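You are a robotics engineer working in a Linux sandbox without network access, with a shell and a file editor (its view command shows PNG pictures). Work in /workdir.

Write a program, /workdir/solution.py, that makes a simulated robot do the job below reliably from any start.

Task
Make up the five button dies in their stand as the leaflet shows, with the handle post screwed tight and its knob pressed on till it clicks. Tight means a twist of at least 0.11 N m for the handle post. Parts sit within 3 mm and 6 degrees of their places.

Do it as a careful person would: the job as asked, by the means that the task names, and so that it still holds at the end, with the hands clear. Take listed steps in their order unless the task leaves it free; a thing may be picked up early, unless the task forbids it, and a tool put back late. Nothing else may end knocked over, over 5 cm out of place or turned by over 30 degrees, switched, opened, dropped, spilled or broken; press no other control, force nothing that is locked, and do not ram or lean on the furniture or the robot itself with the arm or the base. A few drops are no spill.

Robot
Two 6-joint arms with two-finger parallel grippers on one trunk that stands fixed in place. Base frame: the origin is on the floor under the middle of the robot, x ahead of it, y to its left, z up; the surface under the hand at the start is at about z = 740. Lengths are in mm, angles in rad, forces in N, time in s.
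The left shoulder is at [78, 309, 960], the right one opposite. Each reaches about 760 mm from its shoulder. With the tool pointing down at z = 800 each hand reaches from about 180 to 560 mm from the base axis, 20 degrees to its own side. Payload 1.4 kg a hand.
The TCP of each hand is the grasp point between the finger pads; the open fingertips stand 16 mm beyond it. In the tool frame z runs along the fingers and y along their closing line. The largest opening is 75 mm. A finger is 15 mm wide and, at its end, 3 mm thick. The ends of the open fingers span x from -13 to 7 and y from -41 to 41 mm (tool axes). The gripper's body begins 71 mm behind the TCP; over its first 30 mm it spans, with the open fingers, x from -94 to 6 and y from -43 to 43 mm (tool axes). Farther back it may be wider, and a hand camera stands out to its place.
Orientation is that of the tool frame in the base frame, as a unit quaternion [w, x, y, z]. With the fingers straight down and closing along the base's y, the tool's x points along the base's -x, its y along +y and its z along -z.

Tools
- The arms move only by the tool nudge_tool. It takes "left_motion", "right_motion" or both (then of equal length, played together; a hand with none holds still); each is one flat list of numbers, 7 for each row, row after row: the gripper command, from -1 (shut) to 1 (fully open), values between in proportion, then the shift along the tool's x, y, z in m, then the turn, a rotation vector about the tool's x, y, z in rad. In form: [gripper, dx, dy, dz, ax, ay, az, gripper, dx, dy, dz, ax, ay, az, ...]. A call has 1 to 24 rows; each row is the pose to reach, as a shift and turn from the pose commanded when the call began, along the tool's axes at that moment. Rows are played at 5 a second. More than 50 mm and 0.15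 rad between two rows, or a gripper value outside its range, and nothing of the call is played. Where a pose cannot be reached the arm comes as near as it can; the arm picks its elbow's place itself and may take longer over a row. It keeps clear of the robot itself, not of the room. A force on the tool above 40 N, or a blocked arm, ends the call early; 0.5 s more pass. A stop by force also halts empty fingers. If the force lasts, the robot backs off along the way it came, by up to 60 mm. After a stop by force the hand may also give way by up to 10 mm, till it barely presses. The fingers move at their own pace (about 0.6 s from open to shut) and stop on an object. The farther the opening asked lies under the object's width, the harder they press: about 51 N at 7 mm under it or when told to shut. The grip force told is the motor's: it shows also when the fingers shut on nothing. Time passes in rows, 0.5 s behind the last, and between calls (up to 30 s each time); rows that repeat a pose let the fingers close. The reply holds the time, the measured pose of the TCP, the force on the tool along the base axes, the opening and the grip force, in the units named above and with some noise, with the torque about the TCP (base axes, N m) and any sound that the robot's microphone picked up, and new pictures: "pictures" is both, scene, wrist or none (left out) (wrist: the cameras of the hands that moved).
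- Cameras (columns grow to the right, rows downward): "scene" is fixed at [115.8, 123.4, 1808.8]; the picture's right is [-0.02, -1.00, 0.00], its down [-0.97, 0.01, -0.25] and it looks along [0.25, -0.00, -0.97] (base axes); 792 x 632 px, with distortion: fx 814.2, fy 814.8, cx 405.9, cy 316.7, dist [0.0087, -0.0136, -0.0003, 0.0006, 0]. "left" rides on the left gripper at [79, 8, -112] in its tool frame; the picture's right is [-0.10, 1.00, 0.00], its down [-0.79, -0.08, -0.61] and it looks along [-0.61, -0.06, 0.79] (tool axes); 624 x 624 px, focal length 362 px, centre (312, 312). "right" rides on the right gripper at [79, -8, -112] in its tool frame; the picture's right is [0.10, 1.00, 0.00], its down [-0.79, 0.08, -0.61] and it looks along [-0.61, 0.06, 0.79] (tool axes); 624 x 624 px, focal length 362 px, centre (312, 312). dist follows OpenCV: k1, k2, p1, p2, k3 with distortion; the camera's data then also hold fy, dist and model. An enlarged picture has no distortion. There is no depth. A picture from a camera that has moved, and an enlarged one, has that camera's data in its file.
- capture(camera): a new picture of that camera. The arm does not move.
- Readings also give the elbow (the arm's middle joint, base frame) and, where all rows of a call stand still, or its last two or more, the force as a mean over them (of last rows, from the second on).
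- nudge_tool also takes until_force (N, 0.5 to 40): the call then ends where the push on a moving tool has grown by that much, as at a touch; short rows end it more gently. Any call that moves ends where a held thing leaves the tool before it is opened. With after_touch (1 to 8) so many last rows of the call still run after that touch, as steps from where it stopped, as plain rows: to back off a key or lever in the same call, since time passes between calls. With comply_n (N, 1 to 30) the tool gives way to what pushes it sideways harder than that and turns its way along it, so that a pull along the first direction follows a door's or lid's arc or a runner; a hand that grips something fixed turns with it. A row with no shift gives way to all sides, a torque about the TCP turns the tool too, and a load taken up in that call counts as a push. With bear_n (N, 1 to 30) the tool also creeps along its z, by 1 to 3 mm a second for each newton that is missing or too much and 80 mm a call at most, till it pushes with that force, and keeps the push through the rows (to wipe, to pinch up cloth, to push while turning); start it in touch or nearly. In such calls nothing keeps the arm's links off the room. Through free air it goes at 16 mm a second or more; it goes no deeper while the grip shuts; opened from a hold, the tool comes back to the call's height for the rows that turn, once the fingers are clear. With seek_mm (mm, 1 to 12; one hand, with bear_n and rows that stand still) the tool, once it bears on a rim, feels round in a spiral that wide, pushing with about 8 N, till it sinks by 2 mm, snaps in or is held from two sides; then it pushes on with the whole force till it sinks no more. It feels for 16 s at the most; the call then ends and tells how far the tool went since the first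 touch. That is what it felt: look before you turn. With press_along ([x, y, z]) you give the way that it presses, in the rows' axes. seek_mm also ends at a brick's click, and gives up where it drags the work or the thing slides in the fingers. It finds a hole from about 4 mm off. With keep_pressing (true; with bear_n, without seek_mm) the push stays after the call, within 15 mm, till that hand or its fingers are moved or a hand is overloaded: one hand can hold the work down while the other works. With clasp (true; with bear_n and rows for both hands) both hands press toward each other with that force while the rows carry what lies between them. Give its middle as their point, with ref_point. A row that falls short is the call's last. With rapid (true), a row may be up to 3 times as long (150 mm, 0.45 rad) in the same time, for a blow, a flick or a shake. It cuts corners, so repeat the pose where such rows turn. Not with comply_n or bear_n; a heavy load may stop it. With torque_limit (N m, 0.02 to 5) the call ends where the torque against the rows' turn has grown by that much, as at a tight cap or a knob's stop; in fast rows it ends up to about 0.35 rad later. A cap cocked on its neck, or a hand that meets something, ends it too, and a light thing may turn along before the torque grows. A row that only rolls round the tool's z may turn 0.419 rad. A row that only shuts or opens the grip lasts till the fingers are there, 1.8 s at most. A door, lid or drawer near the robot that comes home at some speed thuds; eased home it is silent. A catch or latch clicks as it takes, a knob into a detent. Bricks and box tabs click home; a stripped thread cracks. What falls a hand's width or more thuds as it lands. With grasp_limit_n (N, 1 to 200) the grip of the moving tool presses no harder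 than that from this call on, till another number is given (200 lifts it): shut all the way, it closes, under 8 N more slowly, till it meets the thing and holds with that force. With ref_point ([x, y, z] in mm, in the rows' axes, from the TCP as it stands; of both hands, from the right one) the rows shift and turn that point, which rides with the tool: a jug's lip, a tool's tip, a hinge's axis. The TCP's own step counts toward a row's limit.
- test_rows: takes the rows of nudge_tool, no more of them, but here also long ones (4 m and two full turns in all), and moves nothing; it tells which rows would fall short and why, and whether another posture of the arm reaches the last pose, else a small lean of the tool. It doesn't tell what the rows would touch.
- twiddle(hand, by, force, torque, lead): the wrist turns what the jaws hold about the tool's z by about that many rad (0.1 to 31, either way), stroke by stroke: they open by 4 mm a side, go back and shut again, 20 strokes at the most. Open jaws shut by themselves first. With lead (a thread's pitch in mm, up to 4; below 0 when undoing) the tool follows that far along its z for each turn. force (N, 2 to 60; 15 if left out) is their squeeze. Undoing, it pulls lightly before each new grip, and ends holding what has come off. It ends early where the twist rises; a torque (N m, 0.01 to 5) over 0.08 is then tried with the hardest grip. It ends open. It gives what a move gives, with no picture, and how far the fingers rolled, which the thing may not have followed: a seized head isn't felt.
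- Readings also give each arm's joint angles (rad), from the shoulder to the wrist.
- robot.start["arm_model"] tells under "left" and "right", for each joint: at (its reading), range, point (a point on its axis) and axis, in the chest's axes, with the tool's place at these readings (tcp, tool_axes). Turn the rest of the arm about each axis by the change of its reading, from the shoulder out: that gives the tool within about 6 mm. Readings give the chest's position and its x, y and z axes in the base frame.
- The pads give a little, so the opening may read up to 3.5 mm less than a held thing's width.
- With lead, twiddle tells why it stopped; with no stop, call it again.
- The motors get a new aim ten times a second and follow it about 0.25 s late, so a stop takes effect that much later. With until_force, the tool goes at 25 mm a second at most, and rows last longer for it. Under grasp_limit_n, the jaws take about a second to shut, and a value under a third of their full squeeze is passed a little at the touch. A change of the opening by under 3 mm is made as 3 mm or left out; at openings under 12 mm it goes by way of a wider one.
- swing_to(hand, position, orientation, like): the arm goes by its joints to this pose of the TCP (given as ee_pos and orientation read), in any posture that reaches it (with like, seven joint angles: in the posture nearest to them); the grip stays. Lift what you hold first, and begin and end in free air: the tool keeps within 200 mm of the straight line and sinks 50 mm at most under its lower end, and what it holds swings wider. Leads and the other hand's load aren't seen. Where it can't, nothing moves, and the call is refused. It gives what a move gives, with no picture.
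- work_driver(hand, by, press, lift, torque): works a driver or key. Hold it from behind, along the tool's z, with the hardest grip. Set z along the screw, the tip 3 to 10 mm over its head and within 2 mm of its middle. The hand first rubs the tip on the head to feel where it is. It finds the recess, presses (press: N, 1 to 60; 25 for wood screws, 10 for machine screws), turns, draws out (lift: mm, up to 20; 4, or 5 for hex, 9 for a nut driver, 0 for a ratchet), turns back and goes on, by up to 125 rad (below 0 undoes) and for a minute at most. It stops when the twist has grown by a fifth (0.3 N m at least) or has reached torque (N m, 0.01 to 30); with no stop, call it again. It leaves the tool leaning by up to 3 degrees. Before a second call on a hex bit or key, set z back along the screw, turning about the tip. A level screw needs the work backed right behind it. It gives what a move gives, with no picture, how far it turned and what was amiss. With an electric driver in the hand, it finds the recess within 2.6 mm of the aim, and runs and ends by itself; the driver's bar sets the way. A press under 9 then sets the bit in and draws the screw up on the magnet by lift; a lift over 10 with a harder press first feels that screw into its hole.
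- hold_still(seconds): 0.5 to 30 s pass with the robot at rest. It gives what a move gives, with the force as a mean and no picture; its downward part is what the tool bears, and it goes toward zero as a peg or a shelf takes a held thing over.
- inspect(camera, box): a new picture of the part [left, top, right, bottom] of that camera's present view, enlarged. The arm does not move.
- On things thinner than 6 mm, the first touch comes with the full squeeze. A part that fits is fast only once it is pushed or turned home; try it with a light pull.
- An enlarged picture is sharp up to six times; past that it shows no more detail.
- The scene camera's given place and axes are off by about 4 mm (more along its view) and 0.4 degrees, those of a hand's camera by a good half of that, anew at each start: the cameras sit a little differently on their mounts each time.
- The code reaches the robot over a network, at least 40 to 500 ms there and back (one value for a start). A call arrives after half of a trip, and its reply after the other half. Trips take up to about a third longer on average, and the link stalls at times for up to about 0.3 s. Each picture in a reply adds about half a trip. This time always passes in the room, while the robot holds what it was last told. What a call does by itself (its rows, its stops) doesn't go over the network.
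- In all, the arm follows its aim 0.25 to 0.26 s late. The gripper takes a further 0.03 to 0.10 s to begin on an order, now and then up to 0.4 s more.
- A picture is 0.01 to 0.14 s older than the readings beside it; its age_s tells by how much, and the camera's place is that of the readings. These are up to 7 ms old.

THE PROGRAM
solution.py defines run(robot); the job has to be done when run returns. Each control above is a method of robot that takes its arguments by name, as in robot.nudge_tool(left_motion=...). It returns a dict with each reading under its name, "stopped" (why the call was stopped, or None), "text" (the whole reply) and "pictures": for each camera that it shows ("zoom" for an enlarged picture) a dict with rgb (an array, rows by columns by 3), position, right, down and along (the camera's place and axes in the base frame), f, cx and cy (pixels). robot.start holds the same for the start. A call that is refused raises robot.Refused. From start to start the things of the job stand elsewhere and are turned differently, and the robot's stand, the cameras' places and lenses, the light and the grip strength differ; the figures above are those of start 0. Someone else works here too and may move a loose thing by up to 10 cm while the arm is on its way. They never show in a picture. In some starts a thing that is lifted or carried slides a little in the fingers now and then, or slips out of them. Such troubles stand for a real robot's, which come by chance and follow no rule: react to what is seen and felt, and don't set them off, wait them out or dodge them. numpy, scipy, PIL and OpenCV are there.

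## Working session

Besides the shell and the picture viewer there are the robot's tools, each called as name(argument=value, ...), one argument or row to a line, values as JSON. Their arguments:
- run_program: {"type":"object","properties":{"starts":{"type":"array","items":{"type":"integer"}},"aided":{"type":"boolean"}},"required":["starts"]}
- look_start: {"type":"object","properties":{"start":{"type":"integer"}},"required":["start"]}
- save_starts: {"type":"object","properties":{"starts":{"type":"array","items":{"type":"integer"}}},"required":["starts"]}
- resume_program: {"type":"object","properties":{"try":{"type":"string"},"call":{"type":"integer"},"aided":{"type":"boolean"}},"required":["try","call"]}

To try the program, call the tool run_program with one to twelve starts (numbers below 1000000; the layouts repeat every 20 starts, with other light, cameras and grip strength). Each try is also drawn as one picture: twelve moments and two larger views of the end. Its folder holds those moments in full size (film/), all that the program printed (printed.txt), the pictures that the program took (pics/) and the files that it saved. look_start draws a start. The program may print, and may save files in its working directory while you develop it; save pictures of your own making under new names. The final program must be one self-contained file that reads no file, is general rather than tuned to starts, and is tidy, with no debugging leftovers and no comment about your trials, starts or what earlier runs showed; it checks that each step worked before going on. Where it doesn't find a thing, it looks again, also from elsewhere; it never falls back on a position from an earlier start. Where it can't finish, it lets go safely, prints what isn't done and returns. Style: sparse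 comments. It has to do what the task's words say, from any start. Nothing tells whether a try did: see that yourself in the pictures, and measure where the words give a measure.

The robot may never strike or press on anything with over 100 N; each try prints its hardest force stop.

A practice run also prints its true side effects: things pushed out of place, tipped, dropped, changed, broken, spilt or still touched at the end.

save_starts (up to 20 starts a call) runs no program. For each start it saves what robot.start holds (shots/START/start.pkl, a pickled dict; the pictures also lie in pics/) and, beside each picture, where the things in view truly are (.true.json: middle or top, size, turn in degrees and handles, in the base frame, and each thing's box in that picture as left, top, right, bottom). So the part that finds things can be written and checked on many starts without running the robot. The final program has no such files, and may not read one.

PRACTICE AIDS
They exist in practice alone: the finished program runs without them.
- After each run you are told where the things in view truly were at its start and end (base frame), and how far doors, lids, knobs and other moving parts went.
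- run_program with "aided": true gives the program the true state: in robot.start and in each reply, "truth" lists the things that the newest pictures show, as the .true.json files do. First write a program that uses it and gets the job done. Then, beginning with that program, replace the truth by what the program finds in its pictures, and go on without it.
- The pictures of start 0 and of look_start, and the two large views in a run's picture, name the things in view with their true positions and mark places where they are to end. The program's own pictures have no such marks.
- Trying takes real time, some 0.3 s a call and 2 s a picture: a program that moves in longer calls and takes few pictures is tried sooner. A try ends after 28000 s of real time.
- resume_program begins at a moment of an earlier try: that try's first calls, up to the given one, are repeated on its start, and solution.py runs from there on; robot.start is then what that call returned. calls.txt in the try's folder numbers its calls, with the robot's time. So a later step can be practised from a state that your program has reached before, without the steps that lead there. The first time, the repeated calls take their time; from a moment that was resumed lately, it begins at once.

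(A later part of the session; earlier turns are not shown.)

```bash
cd /workdir && cat src/g_job.py
```

```text
class Job:
    def __init__(self, robot):
        self.robot, self.world = robot, World()
        self.arms = [Arm(robot, self.world.belief, side) for side in ("left", "right")]
        self.stand, self.planner = self.world.stand, Planner(self.world, self.arms[0].points[0])
        self.scene, self.scene_tone = Body(self.world.belief), self.arms[0].tone
        self.scene.put(Picture(robot.start["pictures"]["scene"]).pose, sigmas(3, 6, 0.3, 0.3))
        self.done, self.goal = [], None

    def attempt(self, action, *arguments):
        """The action's result, or None after a mishap."""
        try:
            return action(*arguments)
        except (Mishap, self.robot.Refused) as mishap:
            print(mishap)

    def missing(self, things=None):
        return [thing for thing in things or self.world.things if not thing.known]

    def overview(self, data=None):
        picture = Picture(data or self.robot.capture(camera="scene")["pictures"]["scene"])
        self.scene_tone, picture.pose = picture.balance(self.scene_tone), self.scene.pose()
        picture.mask_platform()
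        for arm in self.arms:
            arm.mask(picture)
        while found := self.world.search(picture, self.missing(self.world.furniture)):
            views = self.world.align(picture, self.scene, found, together=False)
            show("scene", picture, views)  # dbg

    def look(self, arm):
        """Corrects the belief by a picture and searches it for missing things; returns how well each thing fits."""
        world, belief, picture = self.world, self.world.belief, arm.picture()
        for part in world.parts:
            if part.parent is None:
                part.loosen(sigmas(0.1, 0, 0, 0))
        before = arm.tool()  # dbg
        prior = belief.copy()
        for _ in range(2):
            belief.x, belief.P = (a.copy() for a in prior)
            things = [t for t, _ in world.poses() if t is not world.leaflet]
            views = world.align(picture, arm.camera, [t for t in things if t.behind_fingers or t is arm.held])
            gone = [v.thing for v in views if v.thing.parent is None and v.thing is not arm.held and v.absent()]
            for thing in gone:
                thing.known = False
                note("lost", thing.name)  # dbg
            if not gone:
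                break
        views = [self.slid(arm, v) if v.thing.parent is arm else v for v in views if v.thing.known]
        found = world.search(picture, [t for t in self.missing() if t is not world.leaflet and not t.fallen])
        views += world.align(picture, arm.camera, found, together=False)
        for thing in found:
            thing.loosen(sigmas(1.5, 0, 0, 0))
        show(arm.side, picture, views, arm.tool().minus(before), found)  # dbg
        for view in views:
            world.vote(view)
        world.rename()
        return {view.thing: view.match() for view in views}

    def slid(self, arm, view):
        """Tests whether the held part has slid down in the fingers; returns the view that fits better."""
        world, part = self.world, view.thing
        tries = [world.settle(view.picture, part, view.pose.raised(-drop), world.poses(), sigmas(0.15, 1.2, 0.4, 0.4))
                 for drop in np.arange(0, min(part.shape.height - part.hold, 30), 2.5)]
        best = max(tries, key=View.match)
        if best.match() < view.match() + (0.1 if view.middle[2] - best.middle[2] > 1.2 else 0.25):
            return view
        note("SLID", view.match(), best.match(), best.pose.minus(view.pose))  # dbg
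        part.put(arm.pose().inv() @ best.pose, sigmas(0.8, 1, 1.5, 1.5), arm)
        return (world.align(view.picture, arm.camera, [part], together=False) or [best])[0]

    def travel(self, arm, goal):
        for other in self.arms:
            if other is not arm:
                self.park(other)
        self.goal = arm, goal
        self.go(arm, goal)

    def go(self, arm, goal):
        rows, end = self.planner.path(arm, goal)
        arrived = arm.play(rows) and arm.play(arm.line(arm.command, end, 1.6), until_force=25)
        self.check_hold(arm)
        if not arrived:
            reason = arm.stopped
            arm.shift(15 * UP)
            raise Mishap(f"the {arm.side} arm was stopped: {reason}")
        note("went", arm.side, len(rows), "lag", arm.command.minus(arm.reading)[:3], "off", arm.tool().minus(goal)[:3])  # dbg
        if not arm.in_step or norm(arm.command.p - arm.reading.p) > 14:
            arm.command, arm.in_step = arm.reading.moved(arm.LAG), True

    def park(self, arm, turn=40 * DEG):
        turn *= np.sign(arm.points[0, 1])
        goal = Pose(arm.points[0] * (1, 1, 0) + polar(290, turn, TABLE + 200), tool_axes(turn, 0))
        if norm(goal.p - arm.tool().p) > 40:
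            self.attempt(self.go, arm, goal)

    def view(self, point, distance=165, turn=0.0):
        """Looks at a point with the nearer hand that can; returns that arm or None."""
        for arm in sorted(self.arms, key=lambda a: a.radius(point)):
            goal = self.planner.viewpoint(arm, point, distance, turn)
            if goal:
                arm.opening = 75
                self.attempt(self.travel, arm, goal)
                return arm

    def find(self, things):
        """Looks from one place after another until these things are known."""
        world = self.world
        sweep = [np.array([x, y, TABLE]) for y in (100, 260, 420, 580, -60, -220, -380) for x in (220, 380, 520)]
        if self.missing(things) and self.missing(world.furniture):
            self.overview()
        for lap, (distance, turn) in enumerate(((165, 0.0), (125, 0.8), (125, -0.8))):
            if lap and CONFIG.get("laps") and self.missing(things): break  # dbg
            spots = [t.pose().p for t in self.missing(things) if t.placed]
            rest = [t.pose()([x, y, 0]) for t in world.trays if t.known for x in (-80, 80) for y in (-50, 50)] + sweep
            for spot in spots + (sorted(rest, key=lambda p: norm(p - spots[0])) if spots else rest):
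                if not self.missing(things):
                    return
                if arm := self.view(spot, distance, turn):
                    self.look(arm)
                    for part in self.missing(things):
                        if part in world.parts and self.stand.known and not part.known and (part.fallen or lap):
                            self.trace(arm, part, (0.36 if part.kind == "anvil" else 0.45) * 0.88 ** lap)
        if names := [t.name for t in self.missing(things) if t not in world.trays]:
            raise Unfinished("not found: " + ", ".join(names))

    def trace(self, arm, part, least):
        """Hunts for a fallen part in the last picture and takes it as found where closer looks agree."""
        world = self.world

        def support(view, views):
            cosines = [v.pose.R[:, 2] @ view.pose.R[:, 2] for v in views]
            alike = [v for v, c in zip(views, np.abs(cosines) if part.kind == "sleeve" else cosines)
                     if c > 0.97 and norm(v.middle - view.middle) < 9 and v.askew == view.askew]
            return max([v.score for v in alike] + [0.2])

        hunts, turns = [world.hunt(arm.seen, part)], [0.0, -1.2, 1.2]
        while True:
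            scored = [(np.mean([support(v, views) for views in hunts]) + 0.01 * v.score, v) for v in sum(hunts, [])]
            score, best = max(scored, key=lambda pair: pair[0], default=(0, None))
            if best: show("hunt", arm.seen, hunts[-1][:1]); note("hunt", part.name, float(score), best.middle, best.pose.R[:, 2], best.askew, np.array([v.score for v in hunts[-1][:4]]))  # dbg
            if score < least or (len(hunts) > 2 and score > least + 0.12) or not turns:
                break
            if arm := self.view(best.middle, 100, turns.pop()) or arm:
                self.look(arm)
                hunts.append(world.hunt(arm.seen, part, best.middle))
        if score >= least and not part.known:
            axis = best.pose.R[:, 2] * (-1 if part.kind == "sleeve" and best.pose.tilt() > np.pi / 2 else 1)
            pose = Pose(best.middle).facing(axis) @ Pose(-part.middle)
            part.put(pose, sigmas(4, 2.5, 4, 4) if best.askew else sigmas(4, 0.3, 0.5, 4 * abs(np.sin(pose.tilt()))))
            part.fallen = True
            note("TRACED", part.name, pose.p, pose.tilt() / DEG, best.askew)  # dbg
            self.look(arm)

    def survey(self):
        world, pictures = self.world, self.robot.start["pictures"]
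        self.overview(pictures["scene"])
        for arm in self.arms:
            picture = arm.picture(pictures[arm.side])
            picture.blocked[:] = 0
            views = world.align(picture, arm.camera, [arm.fingers], together=False)
            show("fingers", picture, views, arm.fingers.local().minus(Pose()))  # dbg
        for turn in (40 * DEG, 85 * DEG, 0):
            if self.missing(world.furniture):
                for arm in self.arms:
                    self.park(arm, turn)
                self.overview()
        spots = [t.pose()([x, 0, 0]) for t in world.trays if t.known for x in (-55, 70)]
        for spot in sorted(spots + [self.stand.pose().p] * self.stand.known, key=lambda p: p[1]):
            if arm := self.view(spot):
                self.look(arm)
        self.find([self.stand] + world.trays + world.parts)

    def seat(self, part, height=0.0):
        return Pose(self.stand.pose()(part.seat + height * UP))

    def pick(self, arm, part, grasp):
        planner, part.width = self.planner, part.breadth(grasp)
        arm.opening = min(part.width + 18, 75)
        for _ in range(4):
            costs = planner.costs(arm, part, part.pose(), grasp)
            if not np.isfinite(costs.min()):
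                raise Mishap(f"no room to grasp the {part.name}")
            yaw = YAWS[costs.argmin()]
            turned = Pose(R=rot(yaw * UP)) @ grasp
            rise = part.rise(part.pose() @ turned)
            over = (part.pose() @ turned).raised(rise - 10).moved(10 * arm.slant(part.pose().p))
            aside = planner.stand_off(arm, over, part.pose().p + (-part.shape.radius, 0, part.hold))
            self.travel(arm, over.moved(aside).raised(min(aside[0], 10)))
            if self.look(arm).get(part, 0) < self.world.SEEN or not part.known:
                part.known = False
                raise Mishap(f"the {part.name} is not where it was")
            goal = part.pose() @ turned
            still_free = planner.costs(arm, part, part.pose(), grasp, [yaw])[0] < costs.min() + 3
            if still_free and norm((goal.p + aside - arm.tool().p)[:2]) < 12:
                break
        else:
            raise Mishap(f"the hand did not get over the {part.name}")
        if not arm.ease(goal.raised(rise - (8 if aside.any() else 12)), goal, step=2.5, until_force=20):
            arm.shift(rise * UP)
            raise Mishap(f"the fingers met something at the {part.name}")
        note("at grasp off", arm.tool().minus(goal)[:3], "lag", arm.command.minus(arm.reading)[:3], aside[0])  # dbg
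        self.take_hold(arm, part)

    def in_hand(self, arm):
        """The tool's pose over the place on which the held part is to rest, turned to heading 0."""
        part = arm.held
        grasp = part.pose().inv() @ arm.tool()
        if part.lean is not None:
            return part.resting(tool_axes(0, part.lean) @ grasp.R.T) @ grasp
        return Pose(R=rot(-heading(grasp.R) * UP)) @ grasp

    def aim(self, arm, place, yaw):
        return Pose(place.p, rot(yaw * UP)) @ self.in_hand(arm)

    def check_hold(self, arm):
        part = arm.held
        if part and arm.gap < 0.55 * part.width:
            part.put(Pose(part.pose().p * (1, 1, 0) + TABLE * UP), sigmas(50, 1, 1, 0))
            part.lose()
            arm.held, part.behind_fingers = None, True
            note("SLIP", part.name, part.pose().p, arm.tool().p); self.robot.capture(camera="scene")  # dbg
            arm.shift(25 * UP)
            raise Mishap(f"the {part.name} slipped out of the fingers")

    def bring(self, arm, place, height, yaws=YAWS):
        """Carries the held part to `height` over a place and looks; returns the hand's heading."""
        part, slide = arm.held, 15 * (arm.held.kind == "post")
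        for _ in range(4):
            planned, grasp = place(), self.in_hand(arm)
            if part.lean is None:
                grasp = Pose(part.hold * UP, grasp.R) @ Pose(-FINGERTIP)
            else:
                grasp = grasp.raised(2)
            costs = self.planner.costs(arm, part, planned, grasp, yaws)
            if not np.isfinite(costs.min()):
                raise Mishap(f"no room to put the {part.name}")
            yaw = yaws[costs.argmin()]
            self.travel(arm, self.aim(arm, planned.raised(height + slide).moved(10 * arm.slant(planned.p)), yaw))
            self.look(arm)
            note("in hand", (arm.tool().inv() @ part.pose())(part.hold * UP), (arm.tool().inv() @ part.pose()).R[:, 2])  # dbg
            still_free = self.planner.costs(arm, part, place(), grasp, [yaw])[0] < costs.min() + 3
            if still_free and norm((self.aim(arm, place(), yaw).p - arm.tool().p)[:2]) < 12:
                return yaw
        raise Mishap(f"the {part.name} did not get over its place")

    def let_go(self, arm, part):
        part.attach(None)
        arm.grip(min(part.width + 12, 75))
        arm.held, part.behind_fingers = None, True
        arm.shift((part.rise(arm.tool()) + 2) * UP)

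    def lower(self, arm, depth):
        """Lowers the held part by about `depth` and on until it rests, then takes the push off again."""
        arm.shift(-(depth + 1) * UP, 2.0, until_force=25)
        for _ in range(4):
            before = arm.reading.p[2]
            arm.shift(-3 * UP, 1.5, until_force=25)
            note("lower", before - arm.reading.p[2], arm.force, arm.command.minus(arm.reading)[:3])  # dbg
            if before - arm.reading.p[2] < 1:
                break
        arm.shift(2.5 * UP)

    def set_down(self, arm, spot, yaws=YAWS):
        part = arm.held
        yaw = self.bring(arm, lambda: spot, 6, yaws)
        arm.ease(self.aim(arm, spot.raised(5), yaw), until_force=20)
        self.lower(arm, arm.tool().p[2] - self.aim(arm, spot, yaw).p[2])
        note("set down", arm.tool().p - self.aim(arm, spot, yaw).p, part.pose().tilt() / DEG, arm.force)  # dbg
        self.check_hold(arm)
        self.let_go(arm, part)
        if part.lean is None:
            part.put(Pose(part.pose().p * (1, 1, 0) + spot.p[2] * UP), sigmas(2.5, 0.15, 0.2, 0))
            part.fallen = False
        else:
            part.lose()

    def put_aside(self, arm):
        """Frees the hand after a mishap."""
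        part = arm.held
        if part.entered:
            return self.let_go(arm, part)
        for spot in islice(self.planner.free_spots(part, [arm]), 12):
            self.attempt(self.set_down, arm, spot)
            if not arm.held:
                return
        self.lower(arm, part.pose().p[2] - part.extent(-part.pose().R[2]) - self.world.floor(part.pose().p[None])[0])
        self.let_go(arm, part)
        part.lose()

    def enter(self, arm):
        """Brings the held part's foot into what guides it."""
        part = arm.held

        def off():
            return part.pose().p - self.seat(part, part.depth).p

        for attempt in range(6):
            yaw = self.bring(arm, lambda: self.seat(part), part.depth + 2)
            if not self.stand.known:
                raise Mishap("the stand is not where it was")
            arm.ease(self.aim(arm, self.seat(part, part.depth + 2), yaw))
            self.check_hold(arm)
            self.look(arm)
            note("above seen", off(), part.pose().tilt() / DEG)  # dbg
            if norm(off()[:2]) > 2.0 + 0.5 * attempt:
                continue
            arm.shift(-(off()[2] + 7) * UP, 1.5, until_force=25)
            for _ in range(3):
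                note("pushed", off(), arm.force)  # dbg
                self.check_hold(arm)
                if off()[2] < -3:
                    part.entered = part.kind in FASTENED
                    return
                self.look(arm)
                note("blocked", off())  # dbg
                across = off() * (1, 1, 0)
                arm.shift(-across - 2 * unit(across) - 1.5 * UP, 0.8)
        raise Mishap(f"the {part.name} does not go in")

    def seated(self, arm, part):
        """Whether the part sits in its place, seen by this arm where it is and, in doubt, from elsewhere."""
        there = False
        for turn, doubt in ((None, sigmas(0.5, 4, 2, 0)), (0.8, sigmas(2, 8, 5, 0)), (-0.8, sigmas(2, 8, 5, 0))):
            arm = self.view(self.seat(part, part.middle[2]).p, 90, turn) if turn else arm
            if arm:
                part.put(Pose(part.seat), doubt, self.stand)
                fit, pose = self.look(arm).get(part, 0), part.local()
                off = pose.p - part.seat
                note("seated?", part.name, off, pose.tilt() / DEG, fit)  # dbg
                there = fit > 0.5 and off[2] > -4
                if there and norm(off[:2]) < 2 and off[2] < 3.5 and pose.tilt() < 5 * DEG:
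                    part.put(Pose(np.r_[pose.p[:2], part.seat[2]]), sigmas(0.25, 0.15, 0.4, 0), self.stand)
                    part.fallen = False
                    return True
        if not (there or part.entered):
            part.lose()
        return False

    def drop_in(self, arm):
        part = arm.held
        self.enter(arm)
        arm.shift((self.seat(part).p[2] - part.pose().p[2] - 3) * UP, 2.0, until_force=25)
        note("home", part.pose().p - self.seat(part).p, arm.force)  # dbg
        self.let_go(arm, part)

    def press_on(self, arm):
        knob = arm.held
        arm.sounds.clear()
        if not knob.entered:
            self.enter(arm)
        start = arm.command
        while "snap" not in arm.sounds and arm.force[2] < 35 and start.p[2] - arm.command.p[2] < 90 and not arm.stopped:
            arm.shift(-5 * UP, 1.7)
            note("press", knob.pose().p - self.seat(knob).p, arm.force, arm.command.minus(arm.reading)[:3])  # dbg
        arm.shift((arm.reading.p[2] - arm.command.p[2] - 4) * UP)
        self.let_go(arm, knob)
        knob.fast = "snap" in arm.sounds
        if not knob.fast:
            raise Mishap("the knob did not click")

    def take_hold(self, arm, part):
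        """Shuts the fingers on a part that stands between them and sees how it sits."""
        world = self.world
        arm.grip(0)
        note("gap", arm.gap, part.width)  # dbg
        if part.kind in SIZED and not part.fallen:
            part.votes += [4 * (abs(arm.gap + 1.2 - 2 * t.shape.radius) < 1.3) for t in world.sizes(part.kind)]
        if not -3.5 < arm.gap - part.width < 0.6:
            empty = arm.gap < 0.4 * part.width
            arm.grip(min(part.width + 18, 75))
            arm.shift(part.rise(arm.tool()) * UP)
            if not part.parent and (empty or part.fallen):
                world.empty += [part.pose()(part.middle)] if empty else []
                part.known = False
            world.rename()
            raise Mishap(f"the fingers missed the {part.name}")
        arm.held, part.behind_fingers = part, False
        if part.parent is None:
            part.loosen(sigmas(1.8, 1, 3, 3) if part.fallen else sigmas(1.2, 0.2, 1.5, 0))
        self.look(arm)
        part.attach(arm)
        part.loosen(sigmas(0.15, 0.15, 0.4, 0.4))
        note("in hand", (arm.tool().inv() @ part.pose())(part.hold * UP), (arm.tool().inv() @ part.pose()).R[:, 2])  # dbg

    def swivel(self, arm, grasp, foot, yaw, press=0.0, step=0.13, **options):
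        """Turns the hand to a heading about the upright axis through `foot`."""
        middle = arm.azimuth(foot.p)
        first, yaw = middle + wrap(np.array([heading(arm.tool().R), yaw]) - middle)
        yaws = np.linspace(first, yaw, int(abs(yaw - first) / step) + 2)[1:]
        goals = [Pose(foot.p, rot(a * UP)) @ grasp for a in yaws]
        rows = [arm.command]
        for goal, q in zip(goals, arm.solve(goals)[0]):
            rows += arm.line(rows[-1], arm.reading_for(goal, q).moved(arm.LAG - press * UP), 30, 0.145)
        return arm.play(rows[1:], **options)

    def tight(self, arm, post):
        """Twists in small steps; True once the wrist bears well over the twist asked for."""
        grasp, foot, yaw = self.in_hand(arm), post.pose(), heading(arm.tool().R)
        for i in range(1, 15):
            self.swivel(arm, grasp, foot, yaw - 0.03 * i, 2.0)
            arm.play([arm.command] * 3)
            note("twist", arm.torque, arm.command.minus(arm.reading)[5] * 100)  # dbg
            if arm.torque[2] > TWIST + 0.16:
                return True
        return False

    def screw(self, arm, grasp):
        post, stand = arm.held, self.stand
        if not post.entered:
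            self.enter(arm)
            arm.shift(-5 * UP, 1.5)
        turned = 0.0

        def foot():
            return self.seat(post, stand.pose().inv()(post.pose().p)[2] - post.seat[2])

        while turned < 60:
            first, last = self.planner.stroke(arm, post, foot(), grasp)
            if not arm.held:
                for _ in range(2):
                    self.swivel(arm, grasp, foot(), first)
                    self.look(arm)
                    if norm((arm.tool() @ grasp.inv()).p - foot().p) < 4:
                        break
                self.take_hold(arm, post)
            stopped = not self.swivel(arm, self.in_hand(arm), foot(), last, 3.0, torque_limit=0.22)
            turned += max(first - last, 0.7)
            post.attach(stand)
            post.loosen(sigmas(0.5, 1.5, 1, 0))
            stand.loosen(sigmas(1.5, 0, 0, 2))
            self.look(arm)
            note("stroke", turned, first, last, stopped, post.local().p - post.seat, post.local().tilt() / DEG, arm.torque)  # dbg
            tight = stopped and post.local().p[2] - post.seat[2] < 1.5 and self.tight(arm, post)
            arm.grip(post.width + 20)
            arm.held, post.behind_fingers = None, True
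            if tight:
                post.fast = True
                costs = self.planner.costs(arm, post, foot(), grasp)
                self.swivel(arm, grasp, foot(), YAWS[costs.argmin()])
                return self.let_go(arm, post)
        raise Unfinished("the post does not come tight")

    def advance(self, part):
        """Takes the part one step on; True once it sits in its place."""
        def from_seat():
            return norm((part.pose().p - self.seat(part).p)[:2])

        self.find([self.stand])
        if part.placed and not part.known and from_seat() < 20 and self.seated(None, part) and part.fast:
            return True
        self.find([part])
        part.entered, part.width = part.entered and from_seat() < 6, 2 * part.shape.radius
        step = self.planner.route(self.arms, part, self.seat(part)) or self.planner.righting(self.arms, part)
        if not step:
            part.lose()
            raise Mishap(f"no hand can take the {part.name}")
        arm, part.lean = step.arm, step.lean
        self.pick(arm, part, step.grasp)
        if step.spot:
            self.set_down(arm, step.spot, step.yaws)
            return False
        if part.kind == "post":
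            self.screw(arm, step.grasp)
        elif part.kind == "knob":
            self.press_on(arm)
        else:
            self.drop_in(arm)
        return self.seated(arm, part)

    def fit(self, part):
        self.planner.shunned, self.world.empty = [], []
        for _ in range(18):
            self.goal = None
            fitted = self.attempt(self.advance, part)
            if fitted:
                return
            if fitted is None and self.goal:
                self.planner.shunned.append(self.goal)
            self.free_hands()
        raise Unfinished(f"the {part.name} could not be fitted")

    def free_hands(self):
        for arm in self.arms:
            if arm.held:
                self.put_aside(arm)

    def review(self):
        """Looks the stand over; a topmost part that does not show in its place is to be done again."""
        fits = {}
        for turn in (0.7, -0.7):
            self.find([self.stand])
            if arm := self.view(self.stand.pose()(70 * UP), 120, turn):
                fits.update({thing: max(fit, fits.get(thing, 0)) for thing, fit in self.look(arm).items()})
        for part in self.done[:]:
            if part.kind in ("plunger", "knob") and fits.get(part, 0) < 0.45:
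                note("REVIEW", part.name, fits.get(part))  # dbg
                self.done.remove(part)
                part.lose()

    def assemble(self):
        for part in self.world.parts:
            if part not in self.done:
                checkpoint(self, part.name)  # dbg
                if CONFIG.get("on"): go_on(self, part); continue  # dbg
                self.fit(part)
                self.done.append(part)

    def work(self):
        if self.stand.placed: self.survey = lambda: None  # dbg
        self.survey()
        self.assemble()
        if _S.get("bad"): return  # dbg
        self.review()
        self.assemble()

    def withdraw(self):
        self.attempt(self.free_hands)
        for arm in self.arms:
            self.park(arm)


def run(robot):
    job = Job(robot)
    try:
        job.attempt(job.work)
    except Unfinished as reason:
        print(reason)
    job.withdraw()
    left = [part.name for part in job.world.parts if part not in job.done]
    print("Not done: " + ", ".join(left) if left else "The dies are made up.")
```

```bash
cd /workdir && cat src/d_world.py
```

```text
class World:
    """All things, where they are believed to be, and how pictures correct that."""
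    AREA = (110, 720), (-620, 820)
    SHELVES = TABLE + np.array([24, 38, 54, 68])  # tops of the stand, its sockets, anvils and sleeves
    SEEN, FOUND = 0.3, 0.42

    def __init__(self):
        self.belief = Belief()
        self.stand, self.leaflet = make_stand(self.belief), make_leaflet(self.belief)
        self.trays = [make_tray(self.belief) for _ in range(2)]
        self.parts = make_parts(self.belief)
        self.furniture = [self.stand, self.leaflet] + self.trays
        self.things = self.furniture + self.parts
        self.empty = []  # points where the fingers found nothing

    def floor(self, points):
        height = np.full(len(points), TABLE)
        for tray in self.trays:
            if tray.placed:
                height[tray.shapes[0].beyond(tray.pose().inv()(points)) < 0] += Tray.FLOOR
        return height

    @staticmethod
    def room(points, others):
        return min((thing.distance(points).min() for thing, _ in others), default=np.inf)

    def poses(self):
        return [(t, t.pose()) for t in self.things if t.known and (t.parent is not self.stand or self.stand.known)]

    def views(self, picture, camera, things):
        picture.pose, poses = camera.pose(), self.poses()
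        views = []
        for thing in things:
            pose = thing.pose()
            uv = picture.project(pose(thing.middle))
            margin = 1.5 * thing.radius * picture.scale(pose(thing.middle))
            if thing.radius > 60 or (-margin < uv[0] < picture.w + margin and -margin < uv[1] < picture.h + margin):
                view = View(picture, thing, pose, poses)
                if view.usable:
                    view.motion = thing.motion(pose.p) - camera.motion(pose.p)
                    views.append(view)
        return views

    def solve(self, picture, prior, views, offsets, weights, tolerance=None):
        """One Kalman step from the prior; each view may be off as a whole by its own small error."""
        belief, errors = self.belief, []
        for view in views:
            sight = view.middle - picture.pose.p
            depth = sight * 0.3 / (view.thing.radius * view.scale)
            shift = 0.25 / view.scale + view.thing.slack
            errors.append(block_diag(shift ** 2 * np.eye(3) + np.outer(depth, depth),
                                     (shift / view.thing.radius) ** 2 * np.eye(3)))
        M = np.concatenate([view.motion for view in views])
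        PM = belief.P @ M.T
        S, expected = M @ PM + block_diag(*errors), M @ (prior - belief.x)
        twists = np.zeros((len(views), 6))
        for _ in range(4 if tolerance else 1):
            blocks, pulls = [], []
            for view, offset, weight, twist in zip(views, offsets, weights, twists):
                if tolerance:
                    weight = weight / (1 + ((offset - view.slope @ twist) / tolerance) ** 2)
                blocks.append(view.slope.T @ (view.slope * weight[:, None]))
                pulls.append(view.slope.T @ (weight * offset))
            H = block_diag(*blocks)
            gain = np.linalg.inv(np.eye(len(S)) + H @ S)
            step = gain @ (np.concatenate(pulls) - H @ expected)
            twists = (expected + S @ step).reshape(-1, 6)
        belief.x = prior + PM @ step
        P = belief.P - PM @ gain @ H @ PM.T
        return (P + P.T) / 2

    @staticmethod
    def doubt(view, P):
        """Pixels by which the outline may be off."""
        return np.sqrt(((view.slope @ (view.motion @ P @ view.motion.T)) * view.slope).sum(1).max())

    @staticmethod
    def slide(picture, views, reach, spread, turn=0.0, zoom=0.0):
        """Slides, turns and scales outlines as one; returns the offsets of the best fit and its score."""
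        uv, normals = (np.concatenate([getattr(v, name) for v in views]) @ (1, 1j) for name in ("uv", "normals"))
        centre, few = uv.mean(), slice(None, None, len(uv) // 200 + 1)
        step = spread / (1.5 * np.abs(uv - centre).mean())
        shifts = grid(*[span(reach, max(1.0, spread / 2 - 0.5))] * 2)
        best = (-1.0, uv)
        for a, s in grid(span(turn, step), span(zoom, step)):
            factor = np.exp(s + 1j * a)
            moved = centre + (uv - centre) * factor
            points, directions = (np.c_[z.real, z.imag][few] for z in (moved, normals * factor))
            scores = picture.evidence(points + shifts[:, None], directions[None], spread).mean(1)
            scores *= 1 - 0.12 * (norm(shifts) / reach) ** 2
            if scores.max() > best[0]:
                best = scores.max(), moved + shifts[scores.argmax()] @ (1, 1j)
        offsets = ((best[1] - uv) * normals.conj()).real
        return np.split(offsets, np.cumsum([len(v.uv) for v in views])[:-1]), best[0]

    def align(self, picture, camera, things, together=True):
        """Fits camera and things to the picture; returns their views."""
        prior, P = self.belief.x.copy(), self.belief.P
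        views = self.views(picture, camera, things)
        for _ in range(2 if together else 0):
            fixed = [v for v in views if v.thing.behind_fingers]
            doubt = np.median([self.doubt(v, P) for v in fixed]) if fixed else 0
            if doubt > 2:
                spread, along = 7 if doubt > 12 else 5 if doubt > 5 else 3, picture.pose.R[:, 2]
                C = np.mean([v.motion @ P @ v.motion.T for v in fixed], 0)
                zoom = np.sqrt(along @ C[:3, :3] @ along) * np.mean([v.scale for v in fixed]) / picture.f
                turn = np.sqrt(along @ camera.motion(picture.pose.p)[3:] @ P @ camera.motion(picture.pose.p)[3:].T @ along)
                offsets, _ = self.slide(picture, fixed, min(3.5 * doubt + 4, 90), spread, 2.2 * turn, 2 * zoom)
                P = self.solve(picture, prior, fixed, offsets, [np.full(len(o), 0.1 / spread ** 2) for o in offsets])
                views = self.views(picture, camera, things)
        if views:
            slid = [self.slide(picture, [v], min(3 * self.doubt(v, P) + 4, 30), 3) for v in views]
            weights = [np.full(len(o), 0.03 * np.clip((score - 0.2) / 0.2, 0, 1)) for (o,), score in slid]
            self.solve(picture, prior, views, [o for (o,), _ in slid], weights, 4.0)
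            views = self.views(picture, camera, things)
        for reach in (5, 4, 3, 2, 2):
            if views:
                found = [view.edges(reach) for view in views]
                weights = [2 * quality * np.clip((quality.mean() - 0.25) / 0.15, 0, 1) for _, quality in found]
                P = self.solve(picture, prior, views, [offset for offset, _ in found], weights, reach / 2.5)
                views = self.views(picture, camera, things)
        self.belief.P = P if views else self.belief.P
        return views

    def settle(self, picture, thing, pose, others, freedom=sigmas(1.8, 0, 0, 6)):
        """Moves a thing until its outline fits; returns the last view."""
        for reach in (6, 4, 3, 2, 2):
            riders = [(t, pose @ t.local()) for t in self.parts if t.parent is thing]
            view = View(picture, thing, pose, others + riders, 4.0)
            if not view.usable:
                break
            offset, quality = view.edges(reach)
            A, weight = view.slope * freedom, quality / (1 + (2 * offset / reach) ** 2)
            pose = pose.moved(freedom * np.linalg.solve(A.T @ (A * weight[:, None]) + np.eye(6), A.T @ (weight * offset)))
        return view

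    def candidates(self, picture, thing, others):
        """Views of the likeliest places for a thing that stands on the table or in a tray."""
        big = thing.radius > 60
        step = thing.radius / 25 if big else 2.5
        places = grid(np.arange(*self.AREA[0], step), np.arange(*self.AREA[1], step), [TABLE])
        places = places[picture.free(picture.project(places + (0 if big else thing.middle)), 2 if big else 0)]
        if not big:
            places[:, 2] = self.floor(places)
        for other, pose in others:
            if big or other not in self.trays:
                places = places[other.distance(places + 10 * UP) > (-5 if big else thing.shape.radius - 5)]
            if other is self.leaflet:
                places = places[~other.shapes[0].hides(pose.inv()(places), pose.inv()(picture.pose.p), 20)]
        turns, tints = np.zeros(len(places)), np.zeros(len(places))

        def tinted(places, turns):
            c, s = np.cos(turns)[:, None], np.sin(turns)[:, None]
            x, y, z = points.T
            uv = picture.project(places[:, None] + np.stack([c * x - s * y, s * x + c * y, z + 0 * c], -1))
            shown = picture.free(uv)
            return (picture.colour(uv, colour) * shown).sum(1) / np.maximum(shown.sum(1), 0.6 * len(points))

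        for k, (colour, points, least) in enumerate(thing.swatches):
            tint = in_batches(tinted, places, turns)
            keep = tint >= least
            places, turns, tints = places[keep], turns[keep], (tints + tint / len(thing.swatches))[keep]
            if k == 0:
                places, tints = np.repeat(places, len(thing.turns), 0), np.repeat(tints, len(thing.turns))
                turns = np.tile(thing.turns, keep.sum())
        best = np.argsort(-tints)[:4000 if big else None]
        places, turns, tints = places[best], turns[best], tints[best]
        scores = np.zeros(len(places))
        tiles = np.unique(np.c_[places[:, :2] // (300 if big else 50), turns], axis=0, return_inverse=True)[1].ravel()
        for tile in np.unique(tiles):
            members = np.flatnonzero(tiles == tile)
            centre = places[members].mean(0)
            view = View(picture, thing, Pose(centre, rot(turns[members[0]] * UP)), (), 14.0 if big else 6.0, True)
            if view.usable:
                uv = picture.project(view.points + (places[members] - centre)[:, None])
                spread = int(np.clip(1.5 * step * view.scale, 3, 9)) | 1
                shown = picture.free(uv)
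                evidence = picture.evidence(uv, view.normals[None], spread) * shown
                scores[members] = evidence.sum(1) / np.maximum(shown.sum(1), 0.75 * len(view.uv))
        scores *= tints
        views = []
        while len(views) < 6 and len(scores) and scores.max() > 0.1:
            i = scores.argmax()
            view = self.settle(picture, thing, Pose(places[i], rot(turns[i] * UP)), others)
            if thing is self.stand:
                flat = view.pose
                view = self.settle(picture, thing, flat, others, sigmas(2, 2, 1, 2))
                view.pose = flat
            view.score = view.match() * min(1, 0.15 + view.share) * min(1, 0.3 + tints[i])
            views.append(view)
            scores[norm(places - places[i]) < 0.6 * thing.radius] = 0
        return views

    def apart(self, view, others):
        """Whether a piece of furniture would stand clear of the others."""
        outline = view.pose(view.thing.shapes[0].lines(1000 * UP, 5)[0])
        return all(t.distance(outline).min() > (-25 if self.leaflet in (t, view.thing) else -1)
                   and norm(view.middle - pose(t.middle)) > 200 for t, pose in others if t in self.furniture)

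    def search(self, picture, wanted):
        """Finds wanted things in a picture whose pose is known; returns those that it found."""
        found = []
        for thing in (t for t in self.furniture if t in wanted):
            others = [(t, pose) for t, pose in self.poses() if t is not thing]
            views = [v for v in self.candidates(picture, thing, others) if v.score > self.FOUND and self.apart(v, others)]
            if views:
                thing.put(max(views, key=lambda v: v.score).pose, sigmas(30, 0.1, 0.05, 5))
                found.append(thing)
        for part in (p for p in self.parts if found and p.known and not p.parent and not p.fallen):
            foot = part.pose().p[None]
            if abs(self.floor(foot)[0] - foot[0, 2]) > 2.5 or (self.stand.known and self.stand.distance(foot + 10 * UP) < 0):
                part.known, wanted = False, wanted + [part]
        others = self.poses()
        views = [v for part in self.parts if part in wanted for v in self.candidates(picture, part, others)]
        self.last = views  # dbg
        for view in sorted(views, key=lambda v: -v.score):
            part = view.thing
            taken = self.ruled_out(view) or any(t.distance(view.middle[None])[0] < part.shape.radius - 5 for t in found if t in self.parts)
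            if view.score > self.FOUND + 0.1 * (part.kind not in ("anvil", "knob")) and part not in found and not taken:
                part.put(view.pose, sigmas(15, 0.15, 0.2, 0))
                part.votes = np.zeros(len(DIES))
                found.append(part)
        return found

    def on_table(self, picture, places, reach):
        """Whether the picture shows mostly the table, a tray or the stand around each place."""
        around = (places[:, None] * (1, 1, 0) + ring(reach, TABLE, 16)).reshape(-1, 3)
        uv = picture.project(around)
        ground = picture.colour(uv, "table" if all(t.placed for t in self.trays) else "ground")
        ground[(self.floor(around) > TABLE) | (self.stand.distance(around) < 15)] = 1
        shown = (picture.blocked[picture.index(uv)] != 1).reshape(-1, 16)
        return (ground.reshape(-1, 16) * shown).sum(1) > 0.6 * shown.sum(1)

    def strays(self, picture, part, others):
        """Points with the part's colour and with edges that no known thing explains; and the unexplained pixels."""
        fresh, plan = np.uint8(picture.blocked == 0), picture.floor_plan(TABLE + 7)
        for thing, pose in others:
            view = View(picture, thing, pose, others, 2.0)
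            if thing in self.trays:
                fresh.flat[np.abs(thing.shapes[0].beyond(pose.inv()(plan)) + 3) < 5] = 0
            elif view.usable:
                fresh[picture.index(view.uv[view.edges(1.5)[1] > 0.3])] = 0
                if thing in self.parts:
                    cv2.fillConvexPoly(fresh, cv2.convexHull(np.int32(view.uv + 0.5)), 0)
        fresh, size = cv2.erode(fresh, np.ones((5, 5), np.uint8), borderValue=0), part.shape.radius
        places = grid(np.arange(*self.AREA[0], 4), np.arange(*self.AREA[1], 4), [TABLE + 15])
        places = places[picture.free(picture.project(places)) & (norm(places - picture.pose.p) < 420)]
        places = places[in_batches(lambda some: self.on_table(picture, some, size + 22), places)]
        if self.leaflet.known:
            back = self.leaflet.pose().inv()
            places = places[~self.leaflet.shapes[0].hides(back(places), back(picture.pose.p), 20)]
        spokes = ring(1, 0, 16)
        wheel = np.arange(0.25, 1.5, 0.13)[:, None, None] * size * spokes @ picture.pose.R.T

        def outlined(places):
            uv = picture.project(places[:, None, None] + wheel)
            shown = fresh[picture.index(uv)]
            edges = (picture.evidence(uv, spokes, 5) * shown)[:, 4:].max(1).mean(1)
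            return edges * (picture.colour(uv, part.marks[-1][0]) * shown)[:, :5].mean((1, 2))

        interest, seeds = in_batches(outlined, places), []
        while len(seeds) < 5 and len(places) and interest.max() > 0.04:
            seeds.append(places[interest.argmax()])
            interest[norm(places - seeds[-1]) < 1.3 * size] = 0
        return seeds, fresh

    def guesses(self, picture, part, seed, fresh, floor, tilt):
        """A few unlike poses in which the part would look like the picture around a point."""
        size, tries = part.radius * picture.scale(seed), []
        shifts = grid(*[span(0.75 * size, 0.05 * size + 1)] * 2)
        for attitude in part.attitudes(tilt):
            height = floor + attitude(part.middle)[2]
            view = View(picture, part, attitude.moved(picture.on_ray(seed, height) - attitude(part.middle)), (), 7.0, True)
            tints, weights = view.tint(shifts), view.even()
            likely = np.flatnonzero(tints >= tints.max() - 0.2)
            uv = view.uv + shifts[likely, None]
            shown = fresh[picture.index(uv)] * weights
            scores = (picture.evidence(uv, view.normals[None], 5) * shown).sum(1)
            scores *= tints[likely] / np.maximum(shown.sum(1), 0.75 * weights.sum() + 0.1)
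            middle = view.middle + picture.pose.R[:, :2] @ shifts[likely[scores.argmax()]] / view.scale
            tries.append((scores.max(), view.pose.moved(picture.on_ray(middle, height) - view.middle)))
        taken = []
        for _, pose in sorted(tries, key=lambda t: -t[0]):
            if len(taken) < (6 if tilt is None else 3) and all(p.R[:, 2] @ pose.R[:, 2] < 0.88 for p in taken):
                taken.append(pose)
        return taken

    def rest(self, picture, part, pose, others, raised, askew):
        """Fits a guess; the view is worth less if it has the part raised or askew, and needs a prop then."""
        for _ in range(2):
            if not (raised or askew):
                middle = pose(part.middle)
                height = self.floor(middle[None])[0] + part.resting(pose.R)(part.middle)[2]
                pose = pose.moved(picture.on_ray(middle, height) - middle)
            view = self.settle(picture, part, pose, others, sigmas(1.8, 0.5 * askew, 4 * askew, 4))
            pose = view.pose
        skin = pose(part.skin)
        room = self.room(skin, others)
        sound = room > -5 and (skin[:, 2] - self.floor(skin)).min() > -5
        propped = not (raised or askew) or room < 4 or (part.kind == "knob" and not raised)
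        view.score = (1 - 0.04 * raised - 0.15 * askew) * (1 if sound and propped else 0.7)
        view.askew = askew
        return view

    def hunt(self, picture, part, near=None):
        """Views of a part that may lie any way round, also on the stand; the likeliest come first."""
        others = [(t, pose) for t, pose in self.poses() if t is not part]
        seeds, fresh = self.strays(picture, part, others)
        if near is not None:
            seeds = [near] + [seed for seed in seeds if norm(seed - near) < 70]
        views, on_stand = [], [(t, pose) for t, pose in others if self.stand in (t, t.parent) and t.name != "post"]
        for seed in seeds:
            shelves = [z for z in self.SHELVES if self.room(picture.on_ray(seed, z + 10)[None], on_stand) < part.radius + 10]
            for floor, tilt in product([self.floor(seed[None])[0]] + shelves, [*part.poises, None]):
                views += [self.rest(picture, part, pose, others, floor in shelves, tilt is None)
                          for pose in self.guesses(picture, part, seed, fresh, floor, tilt)]
        views = [v for v in views if v.usable and not self.ruled_out(v)
                 and self.on_table(picture, v.middle[None], part.shape.radius + 22)[0]]
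        for view in views:
            unexplained = fresh[picture.index(view.uv)]
            view.score *= view.match(view.even() * (unexplained + 0.01)) * view.tint(np.zeros((1, 2)))[0]
            view.score *= min(1, 0.15 + 1.2 * view.share * unexplained.mean())
        return sorted(views, key=lambda v: -v.score)

    def ruled_out(self, view):
        return any(norm(view.middle - point) < 8 for point in self.empty)

    def sizes(self, kind):
        return [part for part in self.parts if part.kind == kind]

    def vote(self, view):
        """Anvils and sleeves differ in nothing but size, so each size is tried on them in several pictures."""
        part = view.thing
        if part in self.parts and part.kind in SIZED and not (part.parent or part.fallen) and view.share > 0.7:
            others = [(t, pose) for t, pose in self.poses() if t is not part]
            if part.votes.max() < 4:
                part.votes += [self.settle(view.picture, t, view.pose, others).match() for t in self.sizes(part.kind)]

    def rename(self):
        """Deals out the names of the loose anvils and sleeves by their votes."""
        for kind in SIZED:
            loose = [i for i, part in enumerate(self.sizes(kind)) if not part.parent and part.behind_fingers]
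            parts = [self.sizes(kind)[i] for i in loose]
            votes = np.reshape([part.votes[loose] * (part.known or part.fallen) for part in parts], (len(parts),) * 2)
            keys = "block", "base", "placed", "known", "fallen", "votes"
            states = [{key: getattr(part, key) for key in keys} for part in parts]
            for old, new in zip(*linear_sum_assignment(votes + 0.01 * np.eye(len(parts)), maximize=True)):
                if old != new: note("rename", parts[old].name, parts[new].name, states[old]["votes"])  # dbg
                vars(parts[new]).update(states[old])
```

```bash
cd /workdir && cat src/c_things.py
```

```text
# For a part that has fallen: the height of its waist, the tilt (degrees) from which it still rights
# itself, the tilts at which it rests on a flat top, and its colours between two heights.
BUILDS = {
    "post": (42, 8, (0, 90), [("beech", 16, 55), ("beech", 55, 88)]),
    "anvil": (17, 12, (0, 76, 90, 180), [("steel", 0, 28)]),
    "sleeve": (15, 15, (0, 90), [("brass", 0, 30)]),
    "plunger": (25, 12, (0, 81, 180), [("ground", 0, 19), ("", 20, 37)]),
    "knob": (12.5, 15, (0, 180), [("walnut", 0, 30)]),
}


def sigmas(across, up, tilt, turn):
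    return np.array([across, across, up, tilt * DEG, tilt * DEG, turn * DEG])


class Belief:
    """Mean and covariance of all the corrections to poses."""

    def __init__(self):
        self.x, self.P = np.zeros(0), np.zeros((0, 0))

    def grow(self, count):
        self.x = np.r_[self.x, np.zeros(count)]
        self.P = block_diag(self.P, np.zeros((count, count)))
        return np.arange(len(self.x) - count, len(self.x))

    def copy(self):
        return self.x.copy(), self.P.copy()

    def fade(self, block, keep, spread):
        """Keeps a share of what is known about these entries and adds new doubt."""
        self.x[block] *= keep
        self.P[block] *= keep
        self.P[:, block] *= keep
        self.P[block, block] += np.square(spread)


class Body:
    """A frame whose pose in its parent is uncertain by a twist that the belief holds."""

    def __init__(self, belief):
        self.belief, self.block = belief, belief.grow(6)
        self.parent, self.base = None, Pose()

    def local(self):
        return self.base.moved(self.belief.x[self.block])

    def pose(self):
        return self.parent.pose() @ self.local() if self.parent else self.local()

    def motion(self, point):
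        """How the belief's entries move this body, as a twist about the point."""
        M = self.parent.motion(point) if self.parent else np.zeros((6, len(self.belief.x)))
        R = self.parent.pose().R if self.parent else np.eye(3)
        M[:, self.block] += carry(point - self.pose().p) @ block_diag(R, R)
        return M

    def put(self, pose, spread, parent=None):
        self.parent, self.base = parent, pose
        self.belief.fade(self.block, 0, spread)

    def loosen(self, spread):
        self.belief.fade(self.block, 1, spread)

    def attach(self, parent):
        """Hands the body to another parent; its pose and the doubt about it stay."""
        pose, frame = self.pose(), parent.pose() if parent else Pose()
        M = self.motion(pose.p) - (parent.motion(pose.p) if parent else 0)
        T = np.eye(len(self.belief.x))
        T[self.block] = block_diag(frame.R.T, frame.R.T) @ M
        self.belief.P = T @ self.belief.P @ T.T
        self.belief.x[self.block] = 0
        self.parent, self.base = parent, frame.inv() @ pose


class Thing(Body):
    """Something in the room. Swatches are points of known colour; slack is the model's own error."""
    behind_fingers, fallen = True, False

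    def __init__(self, belief, name, shapes, radius, swatches=(), turns=(0,), slack=0.05):
        super().__init__(belief)
        self.name, self.shapes, self.radius = name, shapes, radius
        self.swatches, self.turns, self.slack = swatches, np.array(turns), slack
        self.middle = np.zeros(3)
        self.placed = self.known = False

    def put(self, pose, spread, parent=None):
        super().put(pose, spread, parent)
        self.placed = self.known = True

    def distance(self, points):
        local = self.pose().inv()(points)
        return np.min([shape.distance(local) for shape in self.shapes], 0)


class Part(Thing):
    """Goes to `seat` in the stand, the last `depth` mm guided; the fingertips hold it `hold` above its foot."""

    def __init__(self, belief, kind, colour, shape, swatch, seat, depth, hold):
        around = ("ground", ring(shape.radius + 9, 0, 12), 0.35)
        super().__init__(belief, f"{colour} {kind}".strip(), [shape], max(shape.radius, shape.height / 2),
                         [swatch + (0.55,), around])
        self.kind, self.colour, self.shape = kind, colour, shape
        self.seat, self.depth, self.hold = seat, depth, hold
        self.width = 2 * shape.radius
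        self.middle = shape.height / 2 * UP
        self.votes, self.lean = np.zeros(len(DIES)), None
        self.entered, self.fast = False, kind not in FASTENED
        self.waist, tipping, poises, marks = BUILDS[kind]
        self.tipping, self.poises = tipping * DEG, np.multiply(poises, DEG)
        self.marks = [(name or colour, low, high) for name, low, high in marks]
        self.skin, self.normals = shape.skin(7)

    def extent(self, way):
        """How far the part reaches from its foot in a direction given in its own frame."""
        r, z = self.shape.profile[:, :2].T
        return (z * way[2] + r * norm(way[:2])).max()

    def breadth(self, grasp):
        return self.shape.height if abs(grasp.R[2, 1]) > 0.7 else 2 * self.shape.radius

    def rise(self, tool):
        """The lift that takes the fingertips well above the part."""
        return self.pose().p[2] + self.extent(self.pose().R[2]) - tool(FINGERTIP)[2] + 14

    def resting(self, R):
        """The pose with these axes that has the middle over the origin and the lowest point level with it."""
        return Pose(self.extent(-R[2]) * UP - (R @ self.middle) * (1, 1, 0), R)

    def lose(self):
        self.attach(None)
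        self.known, self.fallen = False, True

    def attitudes(self, tilt=None):
        """The ways to rest at this tilt, or at any."""
        step = max(4.5 / self.radius, 0.13)
        tilts = np.linspace(0, np.pi, 2 * int(1.4 / step) + 1) if tilt is None else [tilt]
        return [self.resting(rot(turn * UP) @ rot([0, tilt, 0])) for tilt in tilts if self.kind != "sleeve" or tilt < 1.6
                for turn in np.arange(0, 2 * np.pi, step / (np.sin(tilt) + 0.01))]


def make_parts(belief):
    """The parts in the leaflet's order."""
    shaft = np.concatenate([ring(6, z, 4) for z in (40, 60, 85)])
    parts = [Part(belief, "post", "", POST, ("beech", shaft), 24 * UP, 14, 32)]
    parts += [Part(belief, "anvil", c, anvil(r), ("pale", ring(0.6 * r, 28)), SOCKETS[c] + 26 * UP, 12, 18)
              for c, r in DIES.items()]
    parts += [Part(belief, "sleeve", c, sleeve(r), ("brass", ring(r + 2.4, 30)), SOCKETS[c] + 38 * UP, 16, 11)
              for c, r in DIES.items()]
    parts += [Part(belief, "plunger", c, plunger(r), (c, ring(0.8 * r, 35)), SOCKETS[c] + 54 * UP, 14, 19)
              for c, r in DIES.items()]
    return parts + [Part(belief, "knob", "", KNOB, ("walnut", ring(12, 24)), 112 * UP, 12, 7)]


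def make_stand(belief):
    bands = [(c, SOCKETS[c] + ring(r + 6.8, 24, 10), 0.0) for c, r in DIES.items()]
    swatches = [("walnut", np.r_[ring(88, 24, 16), ring(25, 24, 4)], 0.3)] + bands
    return Thing(belief, "stand", [DISC, STUD] + [socket(c) for c in DIES], 97, swatches, np.arange(0, 360, 6) * DEG)


def make_tray(belief):
    tray = Tray()
    edge = tray.lines(1000 * UP, 45)[0]
    swatches = [("pale", ring(112, 4, 16), 0.35), ("pale", edge * (0.92, 0.9, 0.4), 0.35),
                ("table", edge * (1.1, 1.12, 0), 0.2)]
    return Thing(belief, "tray", [tray], 195, swatches, span(45, 3) * DEG, slack=0.4)


def make_leaflet(belief):
    board = Leaflet()
    sides = np.linspace(-200, 200, 9)
    face = np.array([board.point(up, side) for up in (60, 140, 220) for side in sides[2:-2]])
    margin = np.array([board.point(10, side) for side in sides] +
                      [board.point(up, side) for up in (60, 120, 180, 240) for side in (-202, 202)])
    swatches = [("pale", face, 0.2), ("pale", margin, 0.4), ("table", grid([-14], sides, [0]), 0.3),
                ("table", grid([20, 50, 80], [-300, -260, 260, 300], [0]), 0.2)]
    leaflet = Thing(belief, "leaflet", [board], 260, swatches, span(45, 2) * DEG, slack=4.0)
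    leaflet.middle = board.point(board.LENGTH / 2, 0)
    return leaflet


class View:
    """The part of a thing's outline that a picture would show."""

    def __init__(self, picture, thing, pose, others=(), spacing=5.0, whole=False):
        self.picture, self.thing, self.pose, eye = picture, thing, pose, picture.pose.p
        self.middle = pose(thing.middle)
        self.scale = picture.scale(self.middle)
        own_eye = pose.inv()(eye)
        lines = [shape.lines(own_eye, spacing / self.scale) for shape in thing.shapes]
        points, tangents = (np.concatenate(column) for column in zip(*lines))
        shown = ~np.any([shape.hides(points, own_eye, -0.35) for shape in thing.shapes], 0)
        points, tangents = pose(points[shown]), tangents[shown] @ pose.R.T
        uv = picture.project(points)
        shown = picture.free(uv, 0 if thing.behind_fingers else 1) | whole
        sight = self.middle - eye
        for other, other_pose in others:
            aside = other_pose(other.middle) - eye
            aside -= sight * np.clip(aside @ sight / (sight @ sight), 0, 1)
            if other is not thing and shown.any() and norm(aside) < 1.4 * (thing.radius + other.radius):
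                back = other_pose.inv()
                for shape in other.shapes:
                    shown &= ~shape.hides(back(points), back(eye), -0.35 if other.behind_fingers else 0.8)
        self.share = shown.sum() / max(len(shown), 1)
        self.points, self.uv = points[shown], uv[shown]
        along = unit(picture.project(self.points + 0.1 * tangents[shown]) - self.uv)
        self.normals = np.c_[along[:, 1], -along[:, 0]]
        self.slope = picture.slope(self.points, self.normals, pose.p)
        self.usable = len(self.uv) >= 10

    def edges(self, reach):
        """Offsets to the picture's edges and their quality; a tray is told from the table by hue."""
        wide = 2 if reach > 2 and self.thing.radius > 60 else 1
        return self.picture.edges(self.uv, self.normals, reach * wide, self.thing.name == "tray")

    def even(self):
        """Weights that count a stretch once where several lines fall together."""
        return 1 / np.exp(-(norm(self.uv[:, None] - self.uv) / 5) ** 2).sum(1)

    def match(self, weights=None):
        """The share of the outline that lies on edges."""
        if not self.usable:
            return 0.0
        offset, quality = self.edges(1.5)
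        return float(np.average(quality * np.exp(-(offset / 1.7) ** 2), weights=weights))

    def tint(self, shifts):
        """How well a part's colours show with its outline shifted by these pixels."""
        part, eye, shares = self.thing, self.pose.inv()(self.picture.pose.p), []
        points = part.skin[(unit(eye - part.skin) * part.normals).sum(1) > 0.35]
        points = points[~part.shape.hides(points, eye, -0.35)]
        for name, low, high in part.marks:
            uv = self.picture.project(self.pose(points[(low <= points[:, 2]) & (points[:, 2] <= high)]))
            uv = uv[self.picture.free(uv)]
            if len(uv) > 3:
                shares.append(self.picture.colour(uv + shifts[:, None], name).mean(1))
        return np.minimum(1, 0.3 + np.min(shares, 0) + 0.2 * np.mean(shares, 0)) if shares else np.full(len(shifts), 0.3)

    def absent(self):
        """Whether the picture shows clearly that the thing is not there."""
        if self.scale < 0.9 or unit(self.picture.pose.p - self.middle)[2] < 0.45:
            return False
        if self.thing.name == "stand":
            return self.share > 0.15 and self.match() < 0.45
        if self.thing.name == "tray":
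            return self.share > 0.25 and self.match() < 0.1
        return self.share > 0.5 and self.match() < 0.3
```

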